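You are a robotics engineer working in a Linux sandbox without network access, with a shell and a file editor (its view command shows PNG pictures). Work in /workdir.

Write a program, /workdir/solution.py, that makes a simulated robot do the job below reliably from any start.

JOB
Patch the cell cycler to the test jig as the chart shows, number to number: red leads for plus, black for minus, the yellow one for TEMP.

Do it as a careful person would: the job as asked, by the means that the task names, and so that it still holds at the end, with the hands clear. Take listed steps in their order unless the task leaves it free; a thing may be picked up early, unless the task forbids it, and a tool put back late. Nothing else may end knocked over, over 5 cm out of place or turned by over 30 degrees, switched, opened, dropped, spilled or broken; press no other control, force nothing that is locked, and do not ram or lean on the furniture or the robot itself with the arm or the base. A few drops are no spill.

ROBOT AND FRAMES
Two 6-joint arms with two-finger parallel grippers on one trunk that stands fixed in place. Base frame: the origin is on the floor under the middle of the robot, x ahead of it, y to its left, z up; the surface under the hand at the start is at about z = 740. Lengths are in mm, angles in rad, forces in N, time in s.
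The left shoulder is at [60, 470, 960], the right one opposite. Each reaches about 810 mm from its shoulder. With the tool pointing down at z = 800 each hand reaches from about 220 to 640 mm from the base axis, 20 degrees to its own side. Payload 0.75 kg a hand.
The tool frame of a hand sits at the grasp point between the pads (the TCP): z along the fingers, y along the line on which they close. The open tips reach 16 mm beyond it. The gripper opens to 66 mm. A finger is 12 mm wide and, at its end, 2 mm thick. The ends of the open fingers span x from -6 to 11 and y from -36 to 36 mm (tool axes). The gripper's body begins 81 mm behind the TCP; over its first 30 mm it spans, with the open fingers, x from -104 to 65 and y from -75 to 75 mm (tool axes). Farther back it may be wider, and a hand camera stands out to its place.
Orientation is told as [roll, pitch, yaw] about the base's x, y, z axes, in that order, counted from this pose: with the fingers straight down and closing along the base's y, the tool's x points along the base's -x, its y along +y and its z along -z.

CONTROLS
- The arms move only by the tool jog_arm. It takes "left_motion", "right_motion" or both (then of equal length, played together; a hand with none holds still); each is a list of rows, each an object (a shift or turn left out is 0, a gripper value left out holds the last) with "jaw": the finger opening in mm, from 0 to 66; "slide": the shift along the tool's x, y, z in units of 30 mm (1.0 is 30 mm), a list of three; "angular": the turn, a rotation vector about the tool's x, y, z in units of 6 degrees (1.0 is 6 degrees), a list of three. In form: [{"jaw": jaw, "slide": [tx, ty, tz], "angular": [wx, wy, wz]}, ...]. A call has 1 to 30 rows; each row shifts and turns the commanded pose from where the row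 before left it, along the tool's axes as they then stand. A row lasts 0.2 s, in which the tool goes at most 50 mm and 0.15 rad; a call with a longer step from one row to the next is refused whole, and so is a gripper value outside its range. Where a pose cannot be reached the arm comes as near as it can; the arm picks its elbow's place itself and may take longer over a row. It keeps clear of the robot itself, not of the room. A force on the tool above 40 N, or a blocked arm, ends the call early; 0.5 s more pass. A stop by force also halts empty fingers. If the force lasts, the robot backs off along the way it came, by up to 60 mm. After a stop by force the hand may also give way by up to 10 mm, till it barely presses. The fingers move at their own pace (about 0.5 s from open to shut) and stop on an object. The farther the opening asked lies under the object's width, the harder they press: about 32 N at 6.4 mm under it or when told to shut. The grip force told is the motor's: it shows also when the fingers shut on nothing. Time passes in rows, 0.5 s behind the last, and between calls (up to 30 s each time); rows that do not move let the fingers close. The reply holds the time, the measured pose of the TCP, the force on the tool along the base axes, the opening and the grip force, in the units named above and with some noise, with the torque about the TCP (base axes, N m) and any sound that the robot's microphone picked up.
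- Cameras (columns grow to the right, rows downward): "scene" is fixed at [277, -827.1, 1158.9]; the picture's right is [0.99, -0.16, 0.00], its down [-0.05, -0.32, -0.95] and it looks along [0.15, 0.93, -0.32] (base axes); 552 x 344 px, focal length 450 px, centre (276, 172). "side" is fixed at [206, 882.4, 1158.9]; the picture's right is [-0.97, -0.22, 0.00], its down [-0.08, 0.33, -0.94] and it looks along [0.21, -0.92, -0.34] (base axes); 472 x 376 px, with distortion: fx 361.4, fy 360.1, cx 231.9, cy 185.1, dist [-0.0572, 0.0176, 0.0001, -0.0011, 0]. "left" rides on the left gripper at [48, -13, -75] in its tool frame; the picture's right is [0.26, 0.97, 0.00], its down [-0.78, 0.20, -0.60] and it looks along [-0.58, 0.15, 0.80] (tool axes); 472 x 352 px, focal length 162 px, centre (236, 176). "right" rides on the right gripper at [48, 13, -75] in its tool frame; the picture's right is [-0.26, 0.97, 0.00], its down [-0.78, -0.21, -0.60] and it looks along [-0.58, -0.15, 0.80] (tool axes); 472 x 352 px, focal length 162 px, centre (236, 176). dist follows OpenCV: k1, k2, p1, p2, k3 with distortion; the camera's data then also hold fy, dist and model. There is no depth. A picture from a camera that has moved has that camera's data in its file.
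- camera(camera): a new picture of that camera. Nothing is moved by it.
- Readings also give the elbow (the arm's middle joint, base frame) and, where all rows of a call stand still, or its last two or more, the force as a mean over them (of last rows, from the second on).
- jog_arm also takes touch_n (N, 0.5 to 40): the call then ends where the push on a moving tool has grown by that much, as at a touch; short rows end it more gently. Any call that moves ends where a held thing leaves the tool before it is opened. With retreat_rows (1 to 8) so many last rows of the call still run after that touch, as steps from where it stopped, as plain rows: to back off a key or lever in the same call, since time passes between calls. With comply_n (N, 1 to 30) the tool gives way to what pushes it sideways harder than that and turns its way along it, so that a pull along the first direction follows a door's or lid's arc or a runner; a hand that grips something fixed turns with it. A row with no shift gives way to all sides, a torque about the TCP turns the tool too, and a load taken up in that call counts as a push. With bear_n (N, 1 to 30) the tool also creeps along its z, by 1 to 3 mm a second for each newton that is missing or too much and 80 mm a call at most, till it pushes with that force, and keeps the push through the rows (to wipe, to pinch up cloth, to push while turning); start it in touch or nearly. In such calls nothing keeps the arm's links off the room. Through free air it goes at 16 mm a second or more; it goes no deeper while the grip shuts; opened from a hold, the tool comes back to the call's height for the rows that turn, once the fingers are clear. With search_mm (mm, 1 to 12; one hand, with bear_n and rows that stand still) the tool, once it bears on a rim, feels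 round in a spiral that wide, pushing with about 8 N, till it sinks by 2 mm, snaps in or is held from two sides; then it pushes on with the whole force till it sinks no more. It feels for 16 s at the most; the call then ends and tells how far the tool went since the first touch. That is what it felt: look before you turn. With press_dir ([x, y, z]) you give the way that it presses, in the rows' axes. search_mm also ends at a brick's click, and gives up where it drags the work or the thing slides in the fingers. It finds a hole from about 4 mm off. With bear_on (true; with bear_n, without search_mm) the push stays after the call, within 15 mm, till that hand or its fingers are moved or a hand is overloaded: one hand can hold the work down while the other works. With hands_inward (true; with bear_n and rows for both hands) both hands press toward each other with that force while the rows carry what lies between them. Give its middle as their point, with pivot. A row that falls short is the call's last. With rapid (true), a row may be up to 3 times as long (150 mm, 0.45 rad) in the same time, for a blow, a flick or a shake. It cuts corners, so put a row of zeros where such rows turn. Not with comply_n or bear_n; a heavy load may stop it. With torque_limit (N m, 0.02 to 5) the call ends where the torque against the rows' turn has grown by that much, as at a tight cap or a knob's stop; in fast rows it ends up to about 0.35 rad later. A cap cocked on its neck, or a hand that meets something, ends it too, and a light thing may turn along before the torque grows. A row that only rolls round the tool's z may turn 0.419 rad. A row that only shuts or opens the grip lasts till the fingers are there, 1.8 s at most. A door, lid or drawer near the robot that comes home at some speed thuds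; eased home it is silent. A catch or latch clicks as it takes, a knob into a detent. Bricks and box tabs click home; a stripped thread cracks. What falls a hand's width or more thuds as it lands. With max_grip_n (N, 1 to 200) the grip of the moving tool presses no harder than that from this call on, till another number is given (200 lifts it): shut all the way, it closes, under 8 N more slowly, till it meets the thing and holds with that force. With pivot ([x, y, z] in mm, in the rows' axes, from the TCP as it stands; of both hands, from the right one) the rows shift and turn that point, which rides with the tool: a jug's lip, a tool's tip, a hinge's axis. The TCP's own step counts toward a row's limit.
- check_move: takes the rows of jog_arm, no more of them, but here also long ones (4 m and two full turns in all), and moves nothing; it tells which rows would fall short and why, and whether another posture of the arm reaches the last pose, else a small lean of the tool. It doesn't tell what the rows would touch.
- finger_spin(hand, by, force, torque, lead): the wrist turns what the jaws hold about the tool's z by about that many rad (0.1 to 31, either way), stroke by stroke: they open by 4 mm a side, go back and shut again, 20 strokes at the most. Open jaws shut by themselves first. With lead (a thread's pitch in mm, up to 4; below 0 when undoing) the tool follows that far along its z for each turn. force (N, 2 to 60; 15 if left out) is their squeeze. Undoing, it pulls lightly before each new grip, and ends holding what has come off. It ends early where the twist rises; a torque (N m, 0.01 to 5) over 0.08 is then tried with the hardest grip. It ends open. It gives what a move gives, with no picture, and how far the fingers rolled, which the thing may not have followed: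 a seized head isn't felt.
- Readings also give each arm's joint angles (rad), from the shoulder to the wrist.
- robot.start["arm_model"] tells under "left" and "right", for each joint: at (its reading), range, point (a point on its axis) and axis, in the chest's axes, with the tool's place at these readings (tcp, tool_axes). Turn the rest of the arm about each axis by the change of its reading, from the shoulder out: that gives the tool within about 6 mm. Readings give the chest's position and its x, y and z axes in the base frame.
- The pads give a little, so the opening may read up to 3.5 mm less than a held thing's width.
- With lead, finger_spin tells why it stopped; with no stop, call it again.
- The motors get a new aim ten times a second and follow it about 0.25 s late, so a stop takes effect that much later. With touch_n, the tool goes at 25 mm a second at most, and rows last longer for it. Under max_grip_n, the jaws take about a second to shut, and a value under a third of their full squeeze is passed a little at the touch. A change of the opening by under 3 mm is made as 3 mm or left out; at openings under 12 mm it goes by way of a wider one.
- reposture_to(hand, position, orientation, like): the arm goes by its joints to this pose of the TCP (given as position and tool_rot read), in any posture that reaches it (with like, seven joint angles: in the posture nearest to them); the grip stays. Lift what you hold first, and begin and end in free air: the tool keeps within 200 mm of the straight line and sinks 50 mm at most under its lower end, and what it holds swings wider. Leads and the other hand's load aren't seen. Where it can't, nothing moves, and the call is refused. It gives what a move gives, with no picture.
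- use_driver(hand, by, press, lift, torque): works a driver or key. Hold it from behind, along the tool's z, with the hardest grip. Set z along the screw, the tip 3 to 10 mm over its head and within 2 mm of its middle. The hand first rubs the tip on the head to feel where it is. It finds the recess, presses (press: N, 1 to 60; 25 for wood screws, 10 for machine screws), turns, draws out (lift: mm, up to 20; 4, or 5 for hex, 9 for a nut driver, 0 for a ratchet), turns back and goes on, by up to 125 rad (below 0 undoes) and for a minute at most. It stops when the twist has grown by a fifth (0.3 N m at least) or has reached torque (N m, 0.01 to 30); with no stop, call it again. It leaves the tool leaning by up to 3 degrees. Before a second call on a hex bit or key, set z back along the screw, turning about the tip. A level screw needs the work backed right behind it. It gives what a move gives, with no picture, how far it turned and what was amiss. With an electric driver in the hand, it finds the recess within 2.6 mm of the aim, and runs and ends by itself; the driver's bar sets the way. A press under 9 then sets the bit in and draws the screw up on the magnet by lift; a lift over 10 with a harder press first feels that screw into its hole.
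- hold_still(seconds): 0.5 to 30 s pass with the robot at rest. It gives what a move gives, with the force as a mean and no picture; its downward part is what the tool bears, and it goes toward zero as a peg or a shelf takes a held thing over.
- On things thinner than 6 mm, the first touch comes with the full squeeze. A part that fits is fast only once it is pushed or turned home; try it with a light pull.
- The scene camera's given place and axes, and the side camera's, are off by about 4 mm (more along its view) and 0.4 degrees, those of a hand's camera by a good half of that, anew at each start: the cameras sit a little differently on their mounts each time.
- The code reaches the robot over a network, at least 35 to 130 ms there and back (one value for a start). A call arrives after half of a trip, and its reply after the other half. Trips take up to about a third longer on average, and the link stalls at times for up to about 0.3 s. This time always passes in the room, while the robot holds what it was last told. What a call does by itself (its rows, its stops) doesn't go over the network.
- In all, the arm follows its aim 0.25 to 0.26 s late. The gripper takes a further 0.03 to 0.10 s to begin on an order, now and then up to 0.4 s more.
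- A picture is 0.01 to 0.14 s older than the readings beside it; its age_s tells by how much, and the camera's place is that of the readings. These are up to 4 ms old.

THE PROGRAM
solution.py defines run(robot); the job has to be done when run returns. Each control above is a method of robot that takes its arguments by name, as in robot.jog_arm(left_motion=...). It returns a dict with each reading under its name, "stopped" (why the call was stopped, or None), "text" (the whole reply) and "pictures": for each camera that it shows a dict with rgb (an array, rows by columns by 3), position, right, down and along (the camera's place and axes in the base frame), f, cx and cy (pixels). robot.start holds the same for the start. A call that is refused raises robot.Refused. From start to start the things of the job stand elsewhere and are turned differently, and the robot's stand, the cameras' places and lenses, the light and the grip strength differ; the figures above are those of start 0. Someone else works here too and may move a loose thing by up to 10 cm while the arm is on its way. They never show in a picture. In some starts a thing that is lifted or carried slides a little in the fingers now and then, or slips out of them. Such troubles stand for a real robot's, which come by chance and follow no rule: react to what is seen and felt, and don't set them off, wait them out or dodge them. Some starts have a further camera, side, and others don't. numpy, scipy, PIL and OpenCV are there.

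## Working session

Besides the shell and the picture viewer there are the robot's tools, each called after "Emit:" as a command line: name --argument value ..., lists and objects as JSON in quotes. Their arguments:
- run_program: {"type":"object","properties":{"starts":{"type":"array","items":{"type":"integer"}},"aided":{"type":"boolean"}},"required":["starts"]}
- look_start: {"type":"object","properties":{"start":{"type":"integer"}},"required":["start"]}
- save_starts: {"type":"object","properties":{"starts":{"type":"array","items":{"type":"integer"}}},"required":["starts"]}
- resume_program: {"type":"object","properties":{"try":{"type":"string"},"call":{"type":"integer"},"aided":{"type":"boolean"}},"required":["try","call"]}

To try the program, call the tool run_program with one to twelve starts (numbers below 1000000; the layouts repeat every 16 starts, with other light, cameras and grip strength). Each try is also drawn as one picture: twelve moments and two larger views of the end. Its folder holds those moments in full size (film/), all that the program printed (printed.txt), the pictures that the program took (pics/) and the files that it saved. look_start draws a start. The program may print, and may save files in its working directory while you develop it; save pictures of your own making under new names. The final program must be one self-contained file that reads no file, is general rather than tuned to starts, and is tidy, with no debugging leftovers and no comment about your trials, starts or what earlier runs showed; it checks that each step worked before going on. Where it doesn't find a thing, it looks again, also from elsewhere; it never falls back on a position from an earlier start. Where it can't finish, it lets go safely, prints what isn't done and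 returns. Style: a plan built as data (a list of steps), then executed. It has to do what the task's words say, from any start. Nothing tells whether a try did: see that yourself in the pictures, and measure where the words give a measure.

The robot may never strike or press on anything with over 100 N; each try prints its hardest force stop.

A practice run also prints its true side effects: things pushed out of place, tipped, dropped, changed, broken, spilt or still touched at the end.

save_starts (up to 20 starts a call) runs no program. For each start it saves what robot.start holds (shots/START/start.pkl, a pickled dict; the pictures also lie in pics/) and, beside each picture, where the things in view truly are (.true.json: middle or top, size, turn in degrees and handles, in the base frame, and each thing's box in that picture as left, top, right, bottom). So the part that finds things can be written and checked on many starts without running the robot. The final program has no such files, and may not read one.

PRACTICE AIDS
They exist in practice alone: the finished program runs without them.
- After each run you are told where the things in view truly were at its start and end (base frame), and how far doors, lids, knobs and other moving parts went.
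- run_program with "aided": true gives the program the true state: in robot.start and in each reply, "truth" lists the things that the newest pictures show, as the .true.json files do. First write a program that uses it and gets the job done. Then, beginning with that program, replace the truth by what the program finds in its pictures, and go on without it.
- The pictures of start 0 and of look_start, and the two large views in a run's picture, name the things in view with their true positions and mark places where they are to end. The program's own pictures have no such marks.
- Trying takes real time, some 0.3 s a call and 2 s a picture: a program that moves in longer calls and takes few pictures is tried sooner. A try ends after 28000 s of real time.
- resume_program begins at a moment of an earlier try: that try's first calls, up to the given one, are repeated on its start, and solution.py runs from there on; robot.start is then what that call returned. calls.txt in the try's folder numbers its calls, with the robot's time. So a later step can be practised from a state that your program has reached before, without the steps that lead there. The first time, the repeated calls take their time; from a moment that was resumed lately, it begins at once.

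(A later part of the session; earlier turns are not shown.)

```bash
cd /workdir && cat src/30_plugs.py src/40_arms.py
```

```text
# ---------------------------------------------------------------- seeing plugs

PIN_TIP, BODY_FRONT = 26., 12.                   # along a plug, from its middle
PLUG_RADIUS = 5.6
GRIP = -11.                                      # where the fingers hold it
SEEN = .58                                       # least score of a match that counts

# A finger as two convex pieces: tool x, distance outward from the pad, tool z.
FINGER = [np.array(piece, float) for piece in (
    [(8, 0, 16), (-4, 0, 16), (8, 2.5, 16), (-4, 2.5, 16), (19, 5.5, -38), (19, 22, -38),
     (-29, 8, -57), (-29, 28, -57), (12, 8, -60), (12, 28, -60)],
    [(19, 5.5, -38), (19, 24, -38), (26, 6, -47), (26, 28, -47), (27, 7, -56), (27, 30, -56),
     (20, 8, -80), (20, 30, -80), (-29, 8, -57), (-29, 28, -57), (-29, 8, -100), (-29, 30, -100)])]

# Stretches of a plug's outline: along, across, and the outward direction in the same terms.
OUTLINE = np.array(
    [[(s, side * PLUG_RADIUS, 0, side) for s in along]
     for along in ((-15, -12, -8, -4), (1, 4, 7, 10)) for side in (-1, 1)]
    + [[(s, side * r, 0, side) for s, r in ((-20, 3.4), (-22, 3.), (-24, 2.7), (-27.5, 1.6))] for side in (-1, 1)]
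    + [[(BODY_FRONT, side * r, 1, 0) for r in (3., 3.6, 4.2, 4.8)] for side in (-1, 1)]
    + [[(s, side * 1.7, 0, side) for s in (17, 19, 21)] + [(PIN_TIP - .1, side * .5, 1, 0)] for side in (-1, 1)])
PIN = slice(8, 10)

# Body, cable sleeve and pin as convex pieces.
PLUG_PIECES = [np.concatenate([s * X + r * np.roll(RING, 1, 1) for s, r in piece]) for piece in (
    ((-17.1, 5.53), (12.2, 5.53)), ((-25.6, 2.38), (-17.1, 3.9)), ((12.2, 1.63), (24., 1.63), (25.8, .92)))]
SCATTER = np.random.default_rng(0).uniform(-1, 1, (240, 5)) * (np.arange(240) > 0)[:, None]


def ramp(value, low, high):
    return np.clip((value - low) / (high - low), 0, 1)


def colour_maps(rgb):
    """For each lead colour, how much every pixel looks like it (0 to 1)."""
    r, g, b = np.moveaxis(cv2.GaussianBlur(rgb, (0, 0), .6) + 6, -1, 0)
    hue = (g - b) / np.maximum(r - b, 1)
    return {'red': ramp(r / g, 1.15, 1.6) * ramp(r / b, 1.1, 1.4) * ramp(hue, .5, .3),
            'yellow': ramp(g / b, 1.2, 1.55) * ramp(r / g, .8, .95) * ramp(hue, .35, .55),
            'black': (ramp(g / r, 1.75, 1.35) * ramp(r / g, 1.6, 1.25) * ramp(b / r, 1.9, 1.5)
                      * ramp(g / b, 1.5, 1.25) * ramp(g, 140, 95))}


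def finger_mask(picture, camera, opening):
    """Pixels that the hand's own fingers cover."""
    view = View(picture, camera)
    mask = np.zeros(view.rgb.shape[:2], np.uint8)
    for side in (-1, 1):
        for piece in FINGER:
            corners = view.pixel((piece + opening / 2 * Y) * [1, side, 1])
            cv2.fillConvexPoly(mask, cv2.convexHull(np.round(corners).astype(np.int32)), 1)
    return mask > 0


class Plug:
    """A plug's colour, its middle, the direction of its pin and how well it was seen."""

    def __init__(self, colour, centre, axis, score=0.):
        self.colour, self.centre, self.axis, self.score = colour, centre, axis, score

    def at(self, along):
        return self.centre + along * self.axis

    def seen_from(self, p, R):
        return Plug(self.colour, R.T @ (self.centre - p), R.T @ self.axis, self.score)

    @property
    def yaw(self):
        return np.arctan2(self.axis[1], self.axis[0])


class HandView(View):
    """A hand camera's picture, prepared for matching plugs; the fingers are left out."""

    def __init__(self, picture, pose, camera, opening):
        super().__init__(picture, pose)
        hidden = np.where(finger_mask(picture, camera, opening), np.nan, 0).astype(np.float32)
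        self.shade = np.log(cv2.GaussianBlur(self.rgb, (0, 0), .5) + 15) + hidden[..., None]
        self.like = {colour: like + hidden for colour, like in colour_maps(self.rgb).items()}

    def evidence(self, colour, centres, axes, gap):
        """Per pose and point of the outline: how clearly the picture shows that edge (0 to 1)."""
        across = unit(np.cross(axes, centres - self.p))
        lip = np.cross(axes, across) * np.sign(((centres - self.p) * axes).sum(1) + BODY_FRONT)[:, None]
        frame = np.stack([axes, across, lip], 1)
        s, t, ds, dt = OUTLINE.reshape(-1, 4).T
        bulge = np.sqrt(PLUG_RADIUS ** 2 - t * t) * (s == BODY_FRONT)

        def values(image, outward):
            points = centres[:, None] + np.c_[s + outward * ds, t + outward * dt, bulge] @ frame
            return sample(image, self.pixel(points).reshape(-1, *OUTLINE.shape[:2], 2))

        contrast = norm(values(self.shade, gap) - values(self.shade, -gap))
        like = values(self.like[colour], -2.2)
        beyond = np.nan_to_num(values(self.like[colour], 2.6))
        like = like * (1 - .5 * beyond)
        like[:, PIN] = 1 - .7 * like[:, PIN]
        return like * np.tanh(contrast / .3) * (1 + .2 * contrast)

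    def match(self, colour, centres, axes, gap=1.8):
        """How well plugs at these poses fit the picture; about 1 for a clear one."""
        parts = np.nan_to_num(self.evidence(colour, centres, axes, gap), nan=.25).mean(-1)
        return np.exp(np.log(parts + .05).mean(-1)) - .05

    def refine(self, plug, shifts, leans=()):
        """The best fitting pose within the given shifts of the middle and changes of the axis."""
        shifts, leans = np.array(shifts), np.reshape(leans, (-1, 3))
        centre, axis = plug.centre, plug.axis
        for scale, gap in ((1, 1.8), (.6, 1.5), (.35, 1.1), (.2, .8), (.1, .7)):
            centres = centre + scale * SCATTER[:, :len(shifts)] @ shifts
            axes = unit(axis + scale * SCATTER[:, 5 - len(leans):] @ leans)
            best = np.argsort(-self.match(plug.colour, centres, axes, gap))[:5]
            centre, axis = centres[best].mean(0), unit(axes[best].mean(0))
        return Plug(plug.colour, centre, axis, self.match(plug.colour, centre[None], axis[None])[0])

    def silhouette(self, centre, frame):
        """A plug's outline, a point to each pixel of its length: plug-frame points and picture normals."""
        points, normals, body = [], [], None
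        for piece in PLUG_PIECES:
            uv = self.pixel(centre + piece @ frame).astype(np.float32)
            hull = cv2.convexHull(uv, returnPoints=False).ravel()
            piece, uv = piece[np.r_[hull, hull[0]]], uv[np.r_[hull, hull[0]]]
            sides = np.diff(uv, axis=0)
            length = np.r_[0, np.cumsum(norm(sides))]
            for u in np.interp(np.arange(length[-1] - .1), length, np.arange(len(uv))):
                k = int(u)
                if body is None or cv2.pointPolygonTest(body, (uv[k] + (u - k) * sides[k]).tolist(), True) < -1.5:
                    points.append(piece[k] + (u - k) * (piece[k + 1] - piece[k]))
                    normals.append(unit(sides[k])[::-1] * [1, -1])
            body = uv if body is None else body
        return np.array(points), np.array(normals)

    def edges(self, uv, normal, reach):
        """The strongest change of colour along each normal, and how far to trust it (0 to 1)."""
        steps = np.arange(-reach - 1.5, reach + 1.51, .25)
        values = sample(self.rgb, uv[:, None] + steps[:, None] * normal[:, None])
        change, steps = np.nan_to_num(norm(values[:, 4:] - values[:, :-4])), steps[2:-2]
        near = change * (abs(steps) <= reach)
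        peak, top = steps[near.argmax(1)], near.max(1)
        weight = np.maximum(change - .5 * top[:, None], 0) * (abs(steps - peak[:, None]) < 1.1)
        return uv + np.c_[weight @ steps / (weight.sum(1) + 1e-9)] * normal, ramp(top, 12, 60) * (abs(peak) < reach)

    def measure(self, plug, spread):
        """Fit a near plug's outline to the picture's edges; `spread` is the doubt of its distance and tilt."""
        side = unit(np.cross(plug.centre - self.p, plug.axis))
        start = np.array([plug.axis, side, np.cross(plug.axis, side)])
        x, prior = np.zeros(6), np.diag(np.array([3, 1.5, *spread, .04, .15]) ** -2.)

        def pose(x):
            frame = turn([0, x[3], x[4]]) @ start
            return plug.at(GRIP) + x[:3] @ start - GRIP * frame[0], frame

        def outline(x):
            centre, frame = pose(x)
            return self.pixel(centre + points @ frame) + x[5] * normal

        for reach in (3, 2, 1.5, 1.5):
            points, normal = self.silhouette(*pose(x))
            found, trust = self.edges(outline(x), normal, reach)
            trust *= (points[:, 0] < -17) | (points[:, 0] > 12)  # the fingers shade the body's sides
            r, *nudged = (((outline(x + dx) - found) * normal).sum(1) / .35 for dx in 1e-4 * np.eye(7, 6, -1))
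            x = x + robust_step(r, (nudged - r).T / 1e-4, prior, x, (8, 4, 2, 1.5, 1.5), trust ** 2)[0]
        centre, frame = pose(x)
        return Plug(plug.colour, centre, frame[0], plug.score)

    def without_glints(self, colour, size):
        """A colour's map with narrow gaps closed; `size` is in pixels a millimetre."""
        return cv2.morphologyEx(np.nan_to_num(self.like[colour]), cv2.MORPH_CLOSE, np.ones((int(5 * size) | 1,) * 2))

    def lying_plugs(self, colour, level, inside):
        """Plugs of one colour on a level surface, at places for which inside() holds."""
        size = self.focal[0] / max(self.p[2] - level, 60)
        like = self.without_glints(colour, size)
        solid = cv2.blur(like, (int(6 * size) | 1,) * 2) > .6
        stride = max(1, int(2.4 * size))
        seeds = np.argwhere(solid[::stride, ::stride])[:, ::-1] * stride
        seeds = self.on_level(seeds[self.ray(seeds)[:, 2] < -.55], level + PLUG_RADIUS)
        seeds = seeds[inside(seeds)]
        around = sample(self.shade, self.pixel(seeds[:, None] + 10 * RING))
        apart = np.nan_to_num(norm(around - sample(self.shade, self.pixel(seeds))[:, None]), nan=1) > .2
        along = sample(like, self.pixel(seeds[:, None] + 9 * RING)) > .4
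        seed, way = np.nonzero(np.roll(apart, 8, 1) & np.roll(apart, -8, 1) & along & np.roll(along, 16, 1))
        centres, axes, plugs = seeds[seed], RING[way], []
        score = self.match(colour, centres, axes) if len(seed) else np.zeros(1)
        while score.max() > .45:
            k = score.argmax()
            ways = [self.refine(Plug(colour, centres[k] + shift * axes[k], way * axes[k]),
                                [2.5 * X, 2.5 * Y], .12 * np.cross(Z, axes[k])) for way, shift in ((1, 0), (-1, -8))]
            plugs.append(max(ways, key=lambda plug: plug.score + .3 * self.shine(plug)))
            offset = centres - centres[k]
            score[(abs(offset @ axes[k]) < 28) & (norm(np.cross(offset, axes[k])) < 8)] = 0
        return [plug for plug in plugs if plug.score > SEEN]

    def shine(self, plug):
        """How much whiter the pin is than the body."""
        pin, body = (sample(self.shade, self.pixel(plug.at(np.c_[along]))).min(1).mean()
                     for along in ([16, 19, 22], [-9, -3, 3]))
        return np.nan_to_num(pin - body)

    def blobs(self, colour, distance):
        """How much each pixel lies in a patch of this colour that is about as wide as a plug."""
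        size = self.focal[0] / distance
        solid = cv2.blur(self.without_glints(colour, size), (int(10 * size) | 1,) * 2)
        return solid - .8 * cv2.morphologyEx(solid, cv2.MORPH_OPEN, np.ones((int(24 * size) | 1,) * 2))

    def follow(self, plug, reach, lean=.06):
        """A free plug's pose in this picture, when it is known within a few millimetres."""
        ahead = unit(plug.centre - self.p)
        side = unit(np.cross(plug.axis, ahead))
        centres = plug.centre + np.mgrid[-reach:reach + 1, -reach:reach + 1].reshape(2, -1).T @ [side, plug.axis]
        best = centres[self.match(plug.colour, centres, np.tile(plug.axis, (len(centres), 1))).argmax()]
        return self.refine(Plug(plug.colour, best, plug.axis), [6 * ahead, 1.2 * side, 1.5 * plug.axis], lean * side)


def hanging_plug(views, colour, near):
    """The plug that hangs near a place, from two pictures taken well apart."""
    blobs = [view.blobs(colour, view.depth(near)) for view in views]

    def cover(points):
        return np.prod([np.nan_to_num(sample(b, view.pixel(points))) for b, view in zip(blobs, views)], 0)

    seeds = near + np.mgrid[-60:61:2., -60:61:2., -40:61:3.].reshape(3, -1).T
    seeds = seeds[np.argsort(-cover(seeds))[:900]]
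    leans = np.mgrid[-1:1.01:.125, -1:1.01:.125].reshape(2, -1).T
    axes = np.array([turn([*lean, 0]) @ -Z for lean in leans if norm(lean) <= 1])
    seeds, axes = np.repeat(seeds, len(axes), 0), np.tile(axes, (len(seeds), 1))
    best = np.argsort(-cover(seeds) - cover(seeds - 11 * axes) - cover(seeds + 11 * axes))[:6000]
    centres, axes = (seeds + 4 * axes)[best], axes[best]
    best = np.prod([view.match(colour, centres, axes) for view in views], 0).argmax()
    plugs = [view.follow(Plug(colour, centres[best], axes[best]), 4, .15) for view in views]
    rays = [unit(plug.centre - view.p) for plug, view in zip(plugs, views)]
    axis = unit(np.cross(*(np.cross(ray, plug.axis) for ray, plug in zip(rays, plugs))))
    across = [np.eye(3) - np.outer(ray, ray) for ray in rays]
    centre = np.linalg.solve(sum(across), sum(A @ view.p for A, view in zip(across, views)))
    return Plug(colour, centre, -axis * np.sign(axis[2]), min(plug.score for plug in plugs))

# ---------------------------------------------------------------- moving the arms

TILT = deg(33)                                               # of a held plug against the tool's x
STIFFNESS = 1000. * np.array([350, 200, 600, 100, 150, 40])  # N mm per rad, for each joint
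STILL = np.array([.4, .4, .6, 4, 2, 4]) / 1000               # joint steps too small to be worth taking


class Mishap(Exception):
    """Something did not work; the step goes on from whatever the hands then hold."""


def picking(yaw, tilt=TILT):
    """Tool axes to take a lying plug; the camera is on the pin's side and looks down."""
    return turn(yaw * Z) @ turn(-tilt * Y) @ turn(np.pi * Z) @ TOOL_DOWN


def plugging(yaw):
    """Tool axes to hold a plug pin down; the camera is underneath and looks ahead."""
    return turn(yaw * Z) @ turn((TILT - np.pi / 2) * Y) @ TOOL_DOWN


class Arm:
    """One arm: its readings, the joint angles it aims at, and the plug it holds (tool frame)."""

    def __init__(self, robot, world, hand):
        self.robot, self.world, self.hand = robot, world, hand
        self.chain, self.inward = world.chain[hand], SIDE[hand]
        self.other = self.plug = self.q = None
        self.firm = self.snapped = False
        self.read(robot.start)
        self.aim = self.q

    def read(self, reply):
        p, angles, joints, self.force, self.torque, self.opening = (
            np.array(reply[f'{self.hand}_{key}'])
            for key in ('position', 'tool_rot', 'joint angles', 'force', 'wrist_torque', 'grip_width'))
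        q = self.chain.joints(p, Rotation.from_euler('xyz', angles).as_matrix() @ TOOL_DOWN, np.delete(joints, 2))
        if self.q is not None:
            self.world.loosen(self.hand, abs(q - self.q).max())
        self.q = q

    @property
    def pose(self):
        return self.world.tool(self.hand, self.q)

    @property
    def tip(self):
        p, R = self.pose
        return p + R @ self.plug.at(PIN_TIP)

    def look(self, find=False):
        reply = self.robot.camera(camera=self.hand)
        self.snapped |= 'snap' in reply['text']
        picture = reply['pictures'][self.hand]
        view = HandView(picture, self.world.camera(self.hand, self.q),
                        self.world.camera_in_tool(self.hand), self.opening)
        if find:
            self.world.fit_mount(self.hand, View(picture), self.opening)
            self.world.find_boxes(self.hand, self.q, view)
        view.rims = self.world.track(self.hand, self.q, view)
        return view

    def reaches(self, p, R):
        q = self.world.joints(self.hand, p, R)
        return q[2] > .45 and (q > self.chain.low + .1).all() and (q < self.chain.high - .1).all()

    def lag(self, q):
        """Reading minus aim of each joint, after it rose (row 0) or fell (row 1)."""
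        reach = norm((self.chain.pose(q)[0] - self.chain.shoulder)[:2])
        sag = [np.interp(reach, (350, 550, 680), values) for values in ((-1, 2.5, 8), (28, 41, 58))]
        return np.array([[-3, sag[0], -3, -5, -8, -6], [4, sag[1], 15, 7, 6, 7]]) / 1000

    def aims(self, path):
        """Aims that lead the joints along a path in spite of their friction."""
        q, lag, aims = self.q, self.q - self.aim, []
        for goal in path:
            moves = abs(goal - q) > STILL
            q, lag = np.where(moves, goal, q), np.where(moves, np.where(goal > q, *self.lag(goal)), lag)
            aims.append(q - lag)
        return aims

    def line(self, p, R, count):
        p0, R0 = self.pose
        spin, path = turn_vector(R0.T @ R), [self.q]
        for u in eased(count):
            path.append(self.world.joints(self.hand, p0 + u * (p - p0), R0 @ turn(u * spin), path[-1]))
        return path[1:]

    def rows(self, aims):
        (p, R), rows = self.chain.pose(self.aim), []
        for to, axes in map(self.chain.pose, aims):
            spin = turn_vector(R.T @ axes)
            count = 1 + int(max(norm(to - p) / 48, norm(spin) / .145))
            rows += [{'slide': ((R @ turn(spin * k / count)).T @ (to - p) / count / 30).tolist(),
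                      'angular': (spin / count / deg(6)).tolist()} for k in range(count)]
            p, R = to, axes
        return rows

    def note(self, reply, pressing=False):
        """Take in a reply; a lost plug is a mishap, and so is a stop unless the hand was pressing."""
        both = self, self.other
        self.snapped |= 'snap' in reply['text']
        for arm in both:
            arm.read(reply)
        if reply['stopped'] or 'out of reach' in reply['text']:
            for arm in both:
                arm.relax()
        lost = [arm for arm in both if arm.plug and arm.opening < 1]
        for arm in lost:
            arm.plug = None
        if lost:
            raise Mishap('a plug slipped from the fingers')
        if reply['stopped'] and not pressing:
            raise Mishap(reply['stopped'])
        return reply

    def relax(self):
        """Set a known aim at which the arm rests where it is, after the robot has changed it."""
        self.aim = self.q
        with suppress(self.robot.Refused):
            self.read(self.reposture(self.q - self.lag(self.q).mean(0)))

    def reposture(self, aim):
        p, R = self.chain.pose(aim)
        reply = self.robot.reposture_to(
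            hand=self.hand, position=p.tolist(), like=np.insert(aim, 2, 0).tolist(),
            orientation=Rotation.from_matrix(R @ TOOL_DOWN).as_euler('xyz').tolist())
        self.aim = aim
        return reply

    def travel(self, p, R):
        """Go by the joints, through free air."""
        q = self.world.joints(self.hand, np.asarray(p, float), R)
        if min(q[4], self.q[4]) < .25:
            with suppress(self.robot.Refused):
                return self.note(self.reposture(self.aims([q])[0]))
        steps = eased(3 + int(8 * abs(q - self.q).max() + norm(p - self.pose[0]) / 50))
        return jog({self: self.aims([self.q + u * (q - self.q) for u in steps])})

    def move(self, p, R=None, **options):
        return move({self: (np.asarray(p, float), self.pose[1] if R is None else R)}, **options)

    def settle(self, p, R):
        """Close in on a pose nearby, learning from each miss how far the joints lag here."""
        goal = self.world.joints(self.hand, p, R, self.q)
        lag = self.lag(goal)
        for _ in range(4):
            if norm(p - self.pose[0]) < 1.5:
                break
            way, moves = ((goal < self.q).astype(int), np.arange(6)), abs(goal - self.q) > 2 * STILL
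            aim = np.where(moves, goal - lag[way], self.aim)
            jog({self: [self.aim + u * (aim - self.aim) for u in (.5, .85, 1)]})
            lag[way] += moves * (self.q - goal)

    def jaw(self, opening):
        if opening:
            self.plug = None
        jog({self: [self.aim]}, opening)

    def bear(self, p, R, force):
        """Go to a pose close by while bearing down with this force."""
        goal = self.world.joints(self.hand, p, R, self.q)
        rising = ramp(goal - self.q, -2 * STILL, 2 * STILL)
        rising[1] = 1
        rose, fell = self.lag(goal)
        aim = goal - fell - rising * (rose - fell) - force * self.chain.jacobian(goal, 10 * Z)[2] / STIFFNESS
        return jog({self: [self.aim + u * (aim - self.aim) for u in (.5, .85, 1)]}, pressing=True)

    def press(self, force):
        """Set the motors' torques so that the fingertips bear straight down with this force."""
        torques = self.chain.jacobian(self.q).T @ np.r_[self.force - force * Z, 1000 * self.torque]
        return jog({self: [self.aim + u * torques / STIFFNESS for u in (.6, 1)]}, pressing=True)

    def wipe(self, shift, side):
        """Slide the pin lightly to one side, the wrist at rest; the sinking shoulder sets the force."""
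        J = self.chain.jacobian(self.q, self.plug.at(PIN_TIP))[:3, :3]
        across = side * unit(J[:, 0])
        rose, fell = self.lag(self.q)
        aim = self.q - fell - np.array([side > 0, 1, 0, .5, .5, .5]) * (rose - fell)
        aim[:3] += np.linalg.solve(J, shift + 3.5 * across) + (1.8 * across - 1.8 * Z) @ J / STIFFNESS[:3]
        return jog({self: [(self.aim + aim) / 2, aim]})


def eased(count):
    u = np.arange(1, count + 1) / count
    return u * u * (3 - 2 * u)


def jog(aims, jaw=None, pressing=False):
    """Play each given arm's aims, all at the same time."""
    rows = {arm.hand + '_motion': arm.rows(path) for arm, path in aims.items()}
    count = max(map(len, rows.values()))
    grip = {} if jaw is None else {'jaw': jaw}
    rows = {key: [{**row, **grip} for row in some + [{}] * (count - len(some))] for key, some in rows.items()}
    for arm, path in aims.items():
        arm.aim = path[-1]
    for first in range(0, count, 30):
        arm.note(arm.robot.jog_arm(**{key: some[first:first + 30] for key, some in rows.items()}), pressing)
    if any(norm(arm.q - arm.aim) > .3 for arm in aims):
        raise Mishap('an arm did not follow its path')


def move(goals, step=25, jaw=None):
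    """Take each given arm along a straight line to its pose."""
    count = 3 + int(max(max(1.5 * norm(p - arm.pose[0]) / step, 11 * norm(turn_vector(arm.pose[1].T @ R)))
                        for arm, (p, R) in goals.items()))
    return jog({arm: arm.aims(arm.line(p, R, count)) for arm, (p, R) in goals.items()}, jaw)
```

```bash
cd /workdir && cat src/50_job.py src/60_plan.py
```

```text
# ---------------------------------------------------------------- the steps

HELD_AXIS = np.array([np.cos(TILT), 0, np.sin(TILT)])
HELD_DEPTH = np.cross(HELD_AXIS, Y)
HELD_CENTRE = -GRIP * HELD_AXIS + 3.5 * HELD_DEPTH
HANDOVER = np.array([350., 10., 935.])       # where the free plug of a raised lead hangs
SEATED = 11.5                                # height of a seated plug's middle over its socket
LOOKOUTS = [('left', 335, 200), ('right', 335, -110), ('left', 260, 130), ('right', 260, -170),
            ('left', 390, 270), ('right', 390, -220)]
HANDOVER_VIEWS = [(.1, .1), (.75, .3), (.45, .7), (-.2, .5), (1.1, .6)]     # yaw and dip of the hand
PUSHES = [(0, (16, 21)), (0, (21, 25)), (2.5, (18, 23)), (-2.5, (18, 23)), (1, (22, 27)), (-1.5, (22, 27))]


class Job:
    """The left hand serves the cycler and the right one the jig; each step takes the sockets' name."""

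    def __init__(self, robot):
        self.world = World(robot.start)
        self.arms = left, right = [Arm(robot, self.world, hand) for hand in HANDS]
        left.other, right.other = right, left
        self.box = dict(zip(self.arms, BOXES))
        self.seated, self.tried = set(), []

    @property
    def holders(self):
        return [arm for arm in self.arms if arm.plug]

    def parked(self, arm):
        return np.array([330, 40 - 290 * arm.inward, 930]), plugging(0)

    def abreast(self, arm):
        return np.array([400, 40 - 130 * arm.inward, 900]), plugging(.3 * arm.inward)

    def aloft(self, arm):
        return HANDOVER + [-10, -35 * arm.inward, 330], plugging(.5 * arm.inward)

    def over(self, arm, name, offset):
        """The tool's pose that has the held plug upright and its tip at this offset from a socket."""
        socket = self.world.socket(self.box[arm], name)
        x, y, _ = socket - arm.chain.shoulder
        R = plugging(np.arctan2(y, x) - .4 * arm.inward) @ turn(np.clip(np.cross(arm.plug.axis, HELD_AXIS), -.1, .1))
        return socket + offset - R @ arm.plug.at(PIN_TIP), R

    def offset(self, arm, name):
        return arm.tip - self.world.socket(self.box[arm], name)

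    def shown(self, view, box):
        """How many sockets of a box a picture shows where they are expected."""
        return sum(view.rims[box, name] > .4 for name in SOCKETS)

    # ---- finding the boxes

    def survey(self, _):
        """Find both boxes, and calibrate each arm on their sockets from several sides."""
        for arm in self.arms:
            arm.note(arm.reposture(arm.q))
            arm.move([330, -300 * arm.inward, 1000], jaw=66)
        for arm, y in zip(self.arms, (170, -100)):
            seen = 0
            for x, inward, z, yaw, tilt in ((490, 50, 920, .2, TILT), (470, -40, 880, -.5, TILT - .15),
                                            (480, 110, 880, .4, TILT), (470, 0, 980, 0, TILT),
                                            (520, -70, 940, -.2, TILT - .3), (420, 0, 920, 0, TILT)):
                if seen < 3 or self.box[arm] not in self.world.found:
                    arm.travel([x, y + inward * arm.inward, z], picking(yaw * arm.inward, tilt))
                    view = arm.look(find=True)
                    seen += any(self.shown(view, box) > 3 for box in BOXES)
            arm.travel(*self.parked(arm))
            if not seen or self.box[arm] not in self.world.found:
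                raise Mishap(f'the {self.box[arm]} is not in sight')

    def sight_boxes(self):
        """Look from above for boxes that are no longer where they were."""
        for back, aside in ((110, 0), (170, 50), (70, -50)):
            move({arm: (self.world.box(box)[0] + [-back, aside, 150], plugging(.3 * arm.inward) @ turn(.6 * Y))
                  for arm, box in self.box.items()})
            for arm, box in self.box.items():
                state, cov = self.world.state.copy(), self.world.cov.copy()
                self.world.search_box(box, arm.look())
                if self.shown(arm.look(), box) < 5:
                    self.world.state, self.world.cov = state, cov
                    break
            else:
                return
        raise Mishap(f'the {box} is not in sight')

    # ---- taking a lead by one plug

    def take_lead(self, name):
        if self.holders:
            return
        for hand, x, y in LOOKOUTS:
            arm = self.arms[HANDS.index(hand)]
            arm.travel([x, y, 880], picking(0))
            arm.jaw(66)
            plugs = arm.look().lying_plugs(COLOUR[name], TABLE, self.world.on_table)
            ways = [(plug, askew) for plug in plugs for askew in (0, .12, -.12, .24, -.24)
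                    if self.can_pick(arm, plug, askew)]
            if ways:
                return self.pick(arm, *max(ways, key=lambda way: self.merit(arm, way[0], plugs) - abs(way[1])))
            arm.travel(*self.parked(arm))
        raise Mishap(f'no {COLOUR[name]} lead is in sight')

    def can_pick(self, arm, plug, askew):
        under_hand = plug.centre + [[-60, 0, 0], [-130, 50, 0], [-130, -50, 0]] @ turn(plug.yaw * Z).T
        return (plug.centre[1] * arm.inward < 70 and self.world.beside_boxes(under_hand).all()
                and all(arm.reaches(plug.at(GRIP) + z * Z, picking(plug.yaw + askew)) for z in (5, 130)))

    def merit(self, arm, plug, plugs):
        """Taken by its inner plug, a lead later arches away from the sockets instead of sagging onto them."""
        beside = plug.centre - 33 * arm.inward * np.cross(Z, plug.axis)
        inner = any(norm(other.centre - beside) < 20 for other in plugs)
        misses = sum(norm(plug.centre - place) < 12 for place in self.tried)
        return plug.score + .5 * inner - .4 * misses - .001 * abs(plug.centre[1] - 40)

    def pick(self, arm, plug, askew):
        def above(height):
            return plug.at(GRIP) + (9.4 + height) * Z, picking(plug.yaw + askew)

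        self.tried.append(plug.centre)
        if norm(self.world.joints(arm.hand, *above(55)) - arm.q) > 2:
            arm.travel(*above(200))
        for height, radius in ((55, 25), (15, 8)):
            arm.move(*above(height), jaw=23)
            found = arm.look().lying_plugs(plug.colour, TABLE, lambda p: norm(p - plug.centre) < radius)
            if not found:
                raise Mishap('the plug is not where it was seen')
            plug = min(found, key=lambda p: norm(p.centre - plug.centre))
        for height in (3, .5, -2, -4.5, -7):
            arm.move(*above(height))
            if arm.force[2] > 6:
                break
        arm.press(-2)
        self.grip(arm, plug)
        arm.plug.centre += (8.3 - arm.plug.centre @ HELD_DEPTH) * HELD_DEPTH
        p = arm.pose[0]
        arm.move(p + 120 * Z)
        arm.travel([380, .5 * p[1] - 60 * arm.inward, 1150], picking(.5 * arm.inward, .8))

    def grip(self, arm, plug):
        held = plug.seen_from(*arm.pose)
        arm.jaw(0)
        if not 8.5 < arm.opening < 13:
            arm.jaw(25)
            raise Mishap('the fingers missed the plug')
        held.centre[1], held.axis = 0, unit(held.axis * [1, 0, 1])
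        arm.plug, arm.firm = held, True

    def check_grip(self, arm):
        """Measure how the plug sits in the fingers; a small tilt is mostly noise."""
        view = arm.look()
        view.p, view.R = self.world.camera_in_tool(arm.hand)
        plug = view.measure(view.refine(arm.plug, [4 * arm.plug.axis, 3 * Y], .03 * Y), (1.5, .1))
        tilt = plug.axis @ HELD_DEPTH
        axis = unit(plug.axis - tilt / (1 + (tilt / .08) ** 2) * HELD_DEPTH)
        arm.plug = Plug(plug.colour, plug.at(GRIP) - GRIP * axis, axis, plug.score)
        if arm.opening < 8.5 or plug.score < .4 or abs(tilt) > .3 or not 5 < plug.centre @ HELD_AXIS < 18:
            arm.firm = False
            raise Mishap('a plug has shifted in the fingers')
        return view

    # ---- taking its other plug as it hangs

    def take_other_end(self, name):
        if len(self.holders) == 2:
            return
        holder = self.holders[0]
        taker = holder.other
        holder.travel(*self.aloft(holder))
        plug = self.find_hanging(taker, COLOUR[name])
        R = self.facing(taker, plug)
        for back, reach in ((25, 8), (1, 5)):
            taker.move(plug.centre - R @ (HELD_CENTRE + back * HELD_DEPTH), R, jaw=44, step=15)
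            view = taker.look()
            plug = view.measure(view.follow(plug, reach), (4, .03))
            if plug.score < SEEN:
                raise Mishap('the hanging plug is not where it was seen')
        taker.settle(plug.centre - R @ HELD_CENTRE, R)
        self.grip(taker, plug)

    def find_hanging(self, arm, colour):
        views, best = [], Plug(colour, HANDOVER, -Z)
        for yaw, dip in HANDOVER_VIEWS:
            R = plugging(yaw * arm.inward) @ turn(dip * Y)
            arm.move(HANDOVER - R @ (HELD_CENTRE + 55 * HELD_DEPTH), R, jaw=66)
            views.append(arm.look())
            best = max([best] + [hanging_plug([view, views[-1]], colour, HANDOVER) for view in views[:-1]],
                       key=lambda plug: plug.score)
            if best.score > .75:
                break
        if best.score < SEEN:
            raise Mishap('the hanging plug is not in sight')
        return best

    def facing(self, arm, plug):
        """Tool axes to take a hanging plug however it leans, with the wrist well bent."""
        lean = turn(unit(np.cross(-Z, plug.axis)) * np.arccos(-plug.axis[2]))

        def strain(yaw):
            R = lean @ plugging(yaw * arm.inward)
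            bend = self.world.joints(arm.hand, plug.centre, R)[4]
            return abs(yaw - .4) + 4 * max(0, .5 - bend) + 9 * (not arm.reaches(plug.centre, R))

        return lean @ plugging(min(np.arange(-.4, 1, .1), key=strain) * arm.inward)

    def regrip(self, name):
        """Let a plug that sits badly hang from the other hand, and take it anew."""
        for arm in self.arms:
            if not arm.firm:
                move({arm.other: self.aloft(arm.other),
                      arm: (HANDOVER + [0, -10 * arm.inward, 45], plugging(.4 * arm.inward))})
                arm.jaw(66)
                self.take_other_end(name)

    # ---- plugging in

    def carry(self, name):
        """Bring both plugs over their sockets, above the leads that are already in."""
        def bring(*offsets):
            move({arm: self.over(arm, name, offset) for arm, offset in zip(self.arms, offsets)})

        bring([-110, 0, 70], [-130, 0, 95])
        if min(self.shown(self.check_grip(arm), box) for arm, box in self.box.items()) < 2:
            self.sight_boxes()
        bring([-15, 0, 60], [-15, 0, 85])
        bring([-12, 0, 11], [-12, 0, 11])

    def plug_in(self, name):
        for _ in range(3):
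            loose = [arm for arm, box in self.box.items() if (box, name) not in self.seated]
            for arm in loose:
                self.enter(arm, name)
            if all([self.seat(arm, name) for arm in loose[::-1]]):
                return
        for arm in loose:
            arm.firm = (self.box[arm], name) in self.seated
        raise Mishap('a plug does not go home')

    def enter(self, arm, name):
        arm.snapped = False
        for span in (3, 4.5, 6):
            self.check_grip(arm)
            if self.sweep(arm, name, span):
                return
            self.draw_back(arm, name)
        arm.firm = False
        raise Mishap(f'the pin did not find the hole in the {self.box[arm]}')

    def draw_back(self, arm, name):
        arm.move(arm.pose[0] + (10 - self.offset(arm, name)[2]) * Z, step=10)
        arm.move(*self.over(arm, name, [-12, 0, 9]), step=10)
        self.world.jostle(self.box[arm])

    def depth(self, arm, name):
        """How deep the pin is in its socket, from a new picture."""
        self.world.jostle(self.box[arm])
        arm.look()
        return -self.offset(arm, name)[2]

    def sweep(self, arm, name, span):
        """Wipe the pin to and fro, a little farther ahead each time, and sink it where it catches."""
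        ahead = unit(self.over(arm, name, 0)[1] @ HELD_DEPTH * [1, 1, 0])
        arm.move(*self.over(arm, name, 2 * Z - span * ahead), step=10)
        far, levels, catches = -span, [0.], 0
        for stroke in range(20):
            before = self.offset(arm, name)
            arm.wipe(far * ahead - before + min(before[2], 0) * Z, (-1) ** stroke)
            at, level = self.offset(arm, name), np.median(levels)
            slid = abs(np.cross(ahead, at - before)[2]) > 1.5
            if slid:
                levels.append(at[2])
            if slid or not stroke:
                stopped = at
            if at[2] < level - (1.1 if slid else .6):
                far = (stopped + at) @ ahead / 2 - .7
                arm.bear(*self.over(arm, name, far * ahead + (at[2] - 2) * Z), 5 + catches)
                if self.depth(arm, name) + level > 2.7:
                    return True
                catches += 1
                far -= 1.5
            far += 1
            if far > span + 1 or catches == 3:
                break
        return False

    def seat(self, arm, name):
        """Push the plug home till it snaps, from a little farther or nearer each time in case it
        stands aslant; if no snap was heard, try it with a light pull."""
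        for shift, forces in PUSHES:
            at = self.offset(arm, name)
            if arm.snapped or not -16 < at[2] < -2 or norm(at[:2]) > 9:
                break
            p, R = self.over(arm, name, at[2] * Z)
            p += (PIN_TIP - GRIP) * (R @ arm.plug.axis) * [1, 1, 0]
            arm.bear(p + shift * R @ HELD_DEPTH, R, 9)
            for force in forces:
                if not arm.snapped:
                    arm.press(force)
            if not arm.snapped:
                self.depth(arm, name)
        arm.press(2)
        if not arm.snapped:
            arm.move(arm.pose[0] + 8 * Z)
            if self.depth(arm, name) < 11.5:
                self.draw_back(arm, name)
                return False
        self.seated.add((self.box[arm], name))
        return True

    def let_go(self, _):
        for arm in self.arms:
            arm.plug = None
        jog({arm: [arm.aim] for arm in self.arms}, 26)
        for arm in self.arms:
            if arm.opening < 18:
                arm.jaw(30)
        move({arm: (arm.pose[0] - 50 * arm.pose[1][:, 2], arm.pose[1]) for arm in self.arms})
        move({arm: self.parked(arm) for arm in self.arms})

    # ---- after a mishap

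    def recover(self, name):
        """Bring the hands back into free air with the plugs that they still hold."""
        for arm in self.arms:
            arm.relax()
            if not arm.plug:
                arm.jaw(max(26, min(arm.opening, 66)))
                p, R = arm.pose
                arm.move(p - 70 * R[:, 2])
                arm.travel(*self.parked(arm))
        for arm in self.holders:
            at = self.offset(arm, name)
            if norm(at[:2]) < 20 and at[2] < -2:
                self.pull_out(arm, name)
        if self.holders:
            move({arm: (np.maximum(arm.pose[0], [0, -999, 920]), arm.pose[1]) for arm in self.holders})
        if len(self.holders) == 2:
            move({arm: self.abreast(arm) for arm in self.arms})

    def pull_out(self, arm, name):
        for force in (12, 17, 21, 24, 27, 30) * 2:
            arm.press(-force)
            if self.offset(arm, name)[2] > 0:
                return self.seated.discard((self.box[arm], name))
        raise Mishap('the plug does not come out')

    def put_down(self, _):
        """Lay a lead that could not be plugged in back on the table."""
        for arm in self.holders:
            arm.travel(*self.abreast(arm))
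        if self.holders:
            move({arm: (np.array([370, 40 - 100 * arm.inward, TABLE + 48]), arm.pose[1]) for arm in self.holders})
            self.let_go(None)

    # ---- the last look

    def inspect(self, _):
        for arm, box in self.box.items():
            p, R = self.world.box(box)
            for aside in (-50, 30):
                arm.move(p + R @ [-100, aside, 110], plugging(.3 * arm.inward) @ turn(.6 * Y), jaw=66)
                arm.look()
            arm.move(*self.parked(arm))


# ---------------------------------------------------------------- the plan

ORDER = ('1+', '2+', '3+', '4+', 'TEMP', '4-', '3-', '2-', '1-')     # far row first
LEAD_STEPS = (Job.take_lead, Job.take_other_end, Job.regrip, Job.carry, Job.plug_in, Job.let_go)
PLAN = ([(Job.survey, 'survey')] + [(step, name) for name in ORDER for step in LEAD_STEPS]
        + [(Job.inspect, 'inspection')])
TRIES = 7


def remedy(job, name, mishaps):
    """The steps that take the place of a part of the plan in which something went wrong."""
    if mishaps > TRIES + 2:
        return []
    if all((box, name) in job.seated for box in BOXES):
        return [(Job.recover, name)]
    if mishaps >= TRIES:
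        return [(Job.recover, name), (Job.put_down, name)]
    return [(Job.recover, name)] + [step for step in PLAN if step[1] == name]


def run(robot):
    job, steps, mishaps = Job(robot), list(PLAN), Counter()
    while steps:
        step, name = steps.pop(0)
        try:
            step(job, name)
        except (Mishap, robot.Refused, np.linalg.LinAlgError) as mishap:
            print(f'{name}: {mishap}')
            mishaps[name] += 1
            stuck = mishaps[name] > TRIES + 2 or mishaps['survey'] >= TRIES
            steps = remedy(job, name, mishaps[name]) + [s for s in steps if s[1] != name and not stuck]
    if job.holders:
        with suppress(Mishap, robot.Refused):
            job.let_go(None)
    missing = [f'{name} of the {box}' for box, name in ALL_SOCKETS if (box, name) not in job.seated]
    print('Not done: no plug in ' + ', '.join(missing) if missing else 'All nine leads are plugged in.')
```

```bash
cd /workdir && cat dev.py r1.py mk.sh sum.sh ed.py dbg.py t18.py fin.py multi.py; ls; ls runs 2>/dev/null | tail -5
```

```text
import pickle,time,traceback,zlib
np.set_printoptions(precision=1,suppress=True,linewidth=200)
LOG=[];T0=time.time()
def wrap_(cls,name,after):
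    f=getattr(cls,name)
    def g(s,*a,**k):
        r=f(s,*a,**k);after(s,r,*a,**k);return r
    setattr(cls,name,g)
def _look(s,v,*a,**k):
    if traceback.extract_stack()[-3].name in('depth',) and TRUTH and traceback.extract_stack()[-4].name=='seat':print('  T%d'%len(LOG),*['%d,%d,%d t%d y%d'%(*t[1],t[3] or 0,t[2] or 0) for t in truth(s.pose[0],25)],end='')
    v.tag=len(LOG);v.found=[]
    LOG.append(('cam',dict(pic=v.picture,hand=s.hand,q=s.q,state=s.world.state.copy(),width=s.opening,where=traceback.extract_stack()[-3].name,found=v.found,held=s.plug and vars(s.plug).copy(),call=CALLS[0],truth=list(TRUTH))))
wrap_(Arm,'look',_look)
def _fol(v,p,near,*a):
    v.found.append(vars(p).copy())
    if len(a)<2:print('  follow',v.tag,p.centre,p.centre-near.centre,(p.axis*57)[:2],round(p.score,2))
wrap_(HandView,'follow',_fol)
_hp=hanging_plug
def hanging_plug(views,c,near):
    t=time.process_time();p=_hp(views,c,near);print('  hang',views[0].tag,p.centre,(p.axis*57)[:2],round(p.score,2),truth(p.centre,80),round(time.process_time()-t,1));return p
def _lying(v,P,*a):
    v.found+=[vars(p).copy() for p in P];print('  lying',v.tag,[(p.centre.round().astype(int).tolist(),round(np.degrees(p.yaw)),round(float(p.score),2)) for p in P])
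wrap_(HandView,'lying_plugs',_lying)
def _h(p):return p and (np.array([p.centre@HELD_AXIS,p.centre[1],p.centre@HELD_DEPTH,p.axis[1]*57,p.axis@HELD_DEPTH*57]),round(float(p.score),2))
wrap_(Job,'grip',lambda s,r,arm,*a,**k:print('  grip',arm.hand,_h(arm.plug),arm.opening))
wrap_(Job,'check_grip',lambda s,r,arm,*a,**k:print('  check',len(LOG)-1,arm.hand,_h(arm.plug),arm.opening,'rims',s.shown(r,s.box[arm])))
JOINTS=[];CUR={}
def _at(arm):
    j,n=CUR['j'],CUR['n'];a=unit(j.over(arm,n,0)[1]@HELD_DEPTH*[1,1,0]);return np.array([a,np.cross(Z,a),Z])@j.offset(arm,n)
_sw=Job.sweep
def sweep(s,arm,*a):
    print('  wipe',arm.hand[0],end=' ');r=_sw(s,arm,*a);print('OK' if r else 'FAIL');return r
Job.sweep=sweep
_se=Job.seat
def seat_(s,arm,*a):
    print('  push',arm.hand[0],_at(arm),end=' ');r=_se(s,arm,*a);print(_at(arm),'snap' if arm.snapped else 'SILENT','OK' if r else 'FAIL');return r
Job.seat=seat_
wrap_(Arm,'wipe',lambda s,r,*a:print('%.0f,%.0f,%.0f'%tuple(_at(s)*[1,1,10]),end=' '))
wrap_(Job,'depth',lambda s,r,arm,n:print('=>',_at(arm),'F%.0f'%arm.force[2],end=' '))
wrap_(Arm,'settle',lambda s,r,p,R:print('  settle',CALLS[0],p-s.pose[0]))
wrap_(Arm,'read',lambda s,r,reply:hasattr(s,'aim') and JOINTS.append((s.hand,CALLS[0],s.q,s.aim,s.force,s.torque,[f.name for f in traceback.extract_stack()[-7:-2]])))
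CALLS=[0];TRUTH=[];CP={}
class Spy:
    def __init__(s,r):s.r=r;s.start=r.start;s.Refused=r.Refused;LOG.append(('start',r.start))
    def __getattr__(s,n):
        def f(**k):
            try:o=getattr(s.r,n)(**k)
            except s.r.Refused as e:
                print('  REFUSED',n,str(e)[:200]);raise
            CALLS[0]+=1
            if o.get('truth') and n=='camera':TRUTH[:]=o['truth'] if isinstance(o['truth'],list) else [o['truth']]
            if n=='camera' and 'heard' in o['text']:print('  NOTE camera',o['text'])
            if n!='camera':
                LOG.append((n,{a:b for a,b in o.items() if a not in('pictures','truth','text')}))
                x=[l for l in o['text'].split('\n') if not l.startswith(('the left tool went','the right tool went','stops so far','stopped in row','left_','right_','chest','time_s','left joints','right joints'))]
                if (x and x!=['heard: snap']) or (o['stopped'] and 'sank' not in o['stopped']):print('  NOTE',CALLS[0],n,o['stopped'],x)
            return o
        return f
def snap(robot,cams=('scene','side')):
    for k in cams:
        if k in robot.start['pictures']:LOG.append(('fixed',dict(pic=robot.camera(camera=k)['pictures'][k],name=k)))
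def truth(near,r=60):
    return [(t['name'][0],t['centre'],t.get('yaw'),t.get('tilt')) for t in TRUTH if 'plug' in t.get('name','') and norm(np.array(t['centre'])-near)<r]
def _plain(x):
    if isinstance(x,Plug):return ('PLUG',dict(vars(x)))
    if isinstance(x,Arm):return ('ARM',x.hand)
    if isinstance(x,dict):return {_plain(k):_plain(v) for k,v in x.items()}
    if isinstance(x,list):return [_plain(v) for v in x]
    return x
def _rich(x,j):
    if isinstance(x,tuple) and len(x)==2 and isinstance(x[0],str):
        if x[0]=='PLUG':
            p=Plug(None,None,None);vars(p).update(x[1]);return p
        if x[0]=='ARM':return j.arms[HANDS.index(x[1])]
    if isinstance(x,dict):return {_rich(k,j):_rich(v,j) for k,v in x.items()}
    if isinstance(x,list):return [_rich(v,j) for v in x]
    return x
def _parts(j):return dict(job=j,world=j.world,**dict(zip(HANDS,j.arms)))
def checkpoint(j):
    CP[CALLS[0]]=pickle.dumps({n:{k:_plain(v) for k,v in vars(o).items() if k not in('robot','world','arms','chain','other','view')} for n,o in _parts(j).items()})
_init=Job.__init__
def __init__(j,robot):
    if 'RESUME' in globals():
        start,cp,CALLS[0]=pickle.loads(zlib.decompress(RESUME));robot.start=start;LOG[0]=('start',start)
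    _init(j,robot);CUR['j']=j
    if 'RESUME' in globals():
        for n,d in pickle.loads(cp).items():vars(_parts(j)[n]).update({k:_rich(v,j) for k,v in d.items()})
        CUR['skip']=j.at
Job.__init__=__init__
class Stop(Exception):pass
def traced(f):
    def g(j,name):
        if CUR.get('skip',(f.__name__,name))!=(f.__name__,name):return
        CUR.pop('skip',0);CUR['n']=name;j.at=(f.__name__,name)
        if j.at==globals().get('UNTIL'):raise Stop()
        print('==',name,f.__name__,CALLS[0],len(LOG));checkpoint(j)
        try:
            globals().get('HOOKS',{}).pop(j.at,lambda j:0)(j)
            f(j,name)
        except Mishap as e:
            print('\nMISHAP',name,CALLS[0],len(LOG),end=' ');snap(j.arms[0].robot);CUR['fails']=CUR.get('fails',0)+1
            if CUR['fails']>globals().get('MAXFAIL',8):print(e);raise Stop()
            raise
    return g
PLAN=[(traced(f),n) for f,n in PLAN];Job.recover=traced(Job.recover);Job.put_down=traced(Job.put_down)
_run=run
def run(robot):
    robot=Spy(robot)
    try:_run(robot)
    except Stop:print('STOP')
    except Exception:print(traceback.format_exc()[-900:])
    snap(robot);finish()
def finish():
    pickle.dump(JOINTS,open('joints.pkl','wb'));pickle.dump(CP,open('cp.pkl','wb'))
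    print('real s',round(time.time()-T0));pickle.dump(LOG,open('log.pkl','wb'));print('\n'*3000)
MAXFAIL=7
# mk.sh script [run call]
cd /workdir; cat src/[1-5]*.py > lib.py; cat src/*.py dev.py $1 > solution.py
[ -n "$2" ] && python - $2 $3 <<'F'
import sys,pickle,glob,zlib,numpy as np
r=glob.glob('runs/'+sys.argv[1]+'*')[0];s=pickle.load(open(r+'/log.pkl','rb'))[0][1];s.pop('truth',None)
for p in s['pictures'].values():p['rgb']=np.zeros((2,2,3),np.uint8)
c=int(sys.argv[2]);open('solution.py','a').write('\nRESUME=%r\n'%zlib.compress(pickle.dumps((s,pickle.load(open(r+'/cp.pkl','rb'))[c],c))))
F
python -c "import solution"
cd /workdir; date; n=${1:-$(ls runs | tail -1 | cut -c1-3)}
for r in runs/$n*; do echo "## $r leads $(grep -c '^==.*let_go' $r/printed.txt) wipes $(grep -c ' wipe ' $r/printed.txt) pushes $(grep -c ' push ' $r/printed.txt)"; grep -E 'MISHAP|NOTE|REFUSED|Error|real s|ot done' $r/printed.txt | sed 's/; the commanded pose is now the measured one//; s/approached as far as the arm can//' | cut -c1-170 | head -${2:-14}; done
def sub(f,a,b,n=1):
    s=open(f).read();assert s.count(a)>=1,(f,a);assert n==0 or s.count(a)==n,(f,a,s.count(a));open(f,'w').write(s.replace(a,b))
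def cut(f,a,z,b):
    s=open(f).read();i=s.index(a);j=s.index(z,i+1) if z else len(s);open(f,'w').write(s[:i]+b+s[j:])
G,Wd,P,A,J='src/10_geom.py','src/20_world.py','src/30_plugs.py','src/40_arms.py','src/50_job.py'
from lib import *
import pickle,time,glob,sys
from mont import mont
np.set_printoptions(precision=2,suppress=True,linewidth=200)
def draw(v,plugs,s=2,txt=None):
    im=cv2.resize(np.asarray(v.picture['rgb'])[...,::-1].copy(),None,fx=s,fy=s,interpolation=cv2.INTER_CUBIC)
    f=lambda u:tuple(np.round((np.asarray(u)+.5)*s-.5).astype(int).clip(-5000,5000).tolist())
    for p in plugs:
        ac=unit(np.cross(p.axis,p.centre-v.p))
        for a,t,_,_ in OUTLINE.reshape(-1,4):cv2.circle(im,f(v.pixel(p.at(a)+t*ac)),int(s>3),(255,255,0),-1)
        cv2.circle(im,f(v.pixel(p.at(26))),2,(255,0,255),-1);cv2.putText(im,'%s%d'%(p.colour[0],100*p.score),f(v.pixel(p.at(32))),0,.4,(0,255,255))
    if getattr(v,'W',None):
        for c in v.W.sockets():
            if v.depth(c)>20:
                for u in v.pixel(c+SOCKET_RADIUS*RING[::2]):cv2.circle(im,f(u),int(s>3),(0,255,0),-1)
    if txt:cv2.putText(im,txt,(3,12),0,.45,(0,255,255))
    return im
def views(run):
    L=pickle.load(open(run+'/log.pkl','rb'));W=World(L[0][1])
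    for i,(tag,o) in enumerate(L):
        if tag=='cam':
            W.state=o['state'];v=HandView(o['pic'],W.camera(o['hand'],o['q']),W.camera_in_tool(o['hand']),o['width']);v.o=o;v.W=W;v.i=i
            yield v
from dbg import *
np.set_printoptions(precision=1,suppress=True,linewidth=200)
def h(p):return np.array([p.centre@HELD_AXIS,p.centre[1],p.centre@HELD_DEPTH,p.axis[1]*57,p.axis@HELD_DEPTH*57,100*p.score])
def fit(v,p):
    side=unit(np.cross(p.centre-v.p,p.axis));fr=np.array([p.axis,side,np.cross(p.axis,side)])
    pts,n=v.silhouette(p.centre,fr);uv=v.pixel(p.centre+pts@fr);f,t=v.edges(uv,n,1.5);r=((uv-f)*n).sum(1)
    d=unit(v.pixel(p.at(5))-v.pixel(p.centre));w=((pts[:,0]<-17)|(pts[:,0]>12))*(1+2*abs(n@d))
    return (w*t*np.exp(-(r/.6)**2)).sum()/w.sum()
R=[];ims=[]
for run in sorted(glob.glob('runs/031*')):
    L=pickle.load(open(run+'/log.pkl','rb'));W=World(L[0][1]);first={}
    for i,(tag,o) in enumerate(L):
        if tag=='cam' and o['where'] in('pick','take_other_end'):first.pop(o['hand'],0)
        if tag!='cam' or o['where']!='check_grip':continue
        near=o['hand'] in first
        W.state=o['state'];c=W.camera_in_tool(o['hand']);v=HandView(o['pic'],c,c,o['width']);hp=first.setdefault(o['hand'],Plug(**o['held']))
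        C=[v.measure(Plug(hp.colour,hp.at(s),hp.axis),(1.2,.1)) for s in (-6,-4,-2.5,-1,.5,2,4)]
        for p in C:p.score=fit(v,p)
        b=max(C,key=lambda p:p.score-.015*norm(p.centre-hp.centre))
        m=v.match(b.colour,b.centre[None],b.axis[None])[0]
        R.append(np.r_[h(b)[:5]-h(hp)[:5],100*b.score,100*m,near])
        if abs(h(hp)-h(b))[:3].max()>2.2 or b.score<.33 or abs(h(b)[3])>2 or abs(h(b)[4])>8:
            print(run[14:],i,o['hand'][0],hp.colour[0],int(near),h(hp)[[0,2]],h(b),round(m,2));ims.append(draw(v,[b],5)[450:1000,980:1380])
R=np.array(R)
for n in (0,1):print(np.percentile(R[R[:,-1]==n],[0,2,16,50,84,98,100],axis=0))
mont(ims[:12],'v/m.png',6,.7)
from dbg import *
# fin.py run: the inspection pictures of each start, upright
ims=[]
for run in sorted(glob.glob('runs/'+sys.argv[1]+'*')):
    L=pickle.load(open(run+'/log.pkl','rb'));P=[o for t,o in L if t=='cam' and o['where'] in('inspect','standing')]
    for hand in HANDS:
        o=[o for o in P if o['hand']==hand][0];im=np.asarray(o['pic']['rgb'])[::-1,::-1,::-1][130:,:].copy();cv2.putText(im,run.split('start')[1],(3,215),0,.6,(0,255,255),2);ims.append(im)
mont(ims,'v/m.png',4,1)
import sys,subprocess,cv2
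from mont import mont
# multi.py cols run:idx,idx ...
ims=[]
for a in sys.argv[2:]:
    r,ii=a.split(':')
    for i in ii.split(','):
        subprocess.run(['python','show.py',r,'1','1',i]);ims.append(cv2.resize(cv2.imread('v/m.png'),(472,352)))
mont(ims,'v/m.png',int(sys.argv[1]),1)
dbg.py
dev.py
e1.py
e2.py
ed.py
fin.py
jl.py
kin.py
last.sh
lib.py
mk.sh
mont.py
multi.py
old
ortho.py
pics
plot.py
r1.py
runs
seeks.py
shots
show.py
solution.py
src
start0
sum.sh
t1.py
t10.py
t11.py
t12.py
t13.py
t14.py
t15.py
t16.py
t17.py
t18.py
t2.py
t3.py
t4.py
t5.py
t6.py
t7.py
t8.py
t9.py
v
wj.py
wp.py
031_start15
031_start3
031_start5
031_start8
031_start9
```

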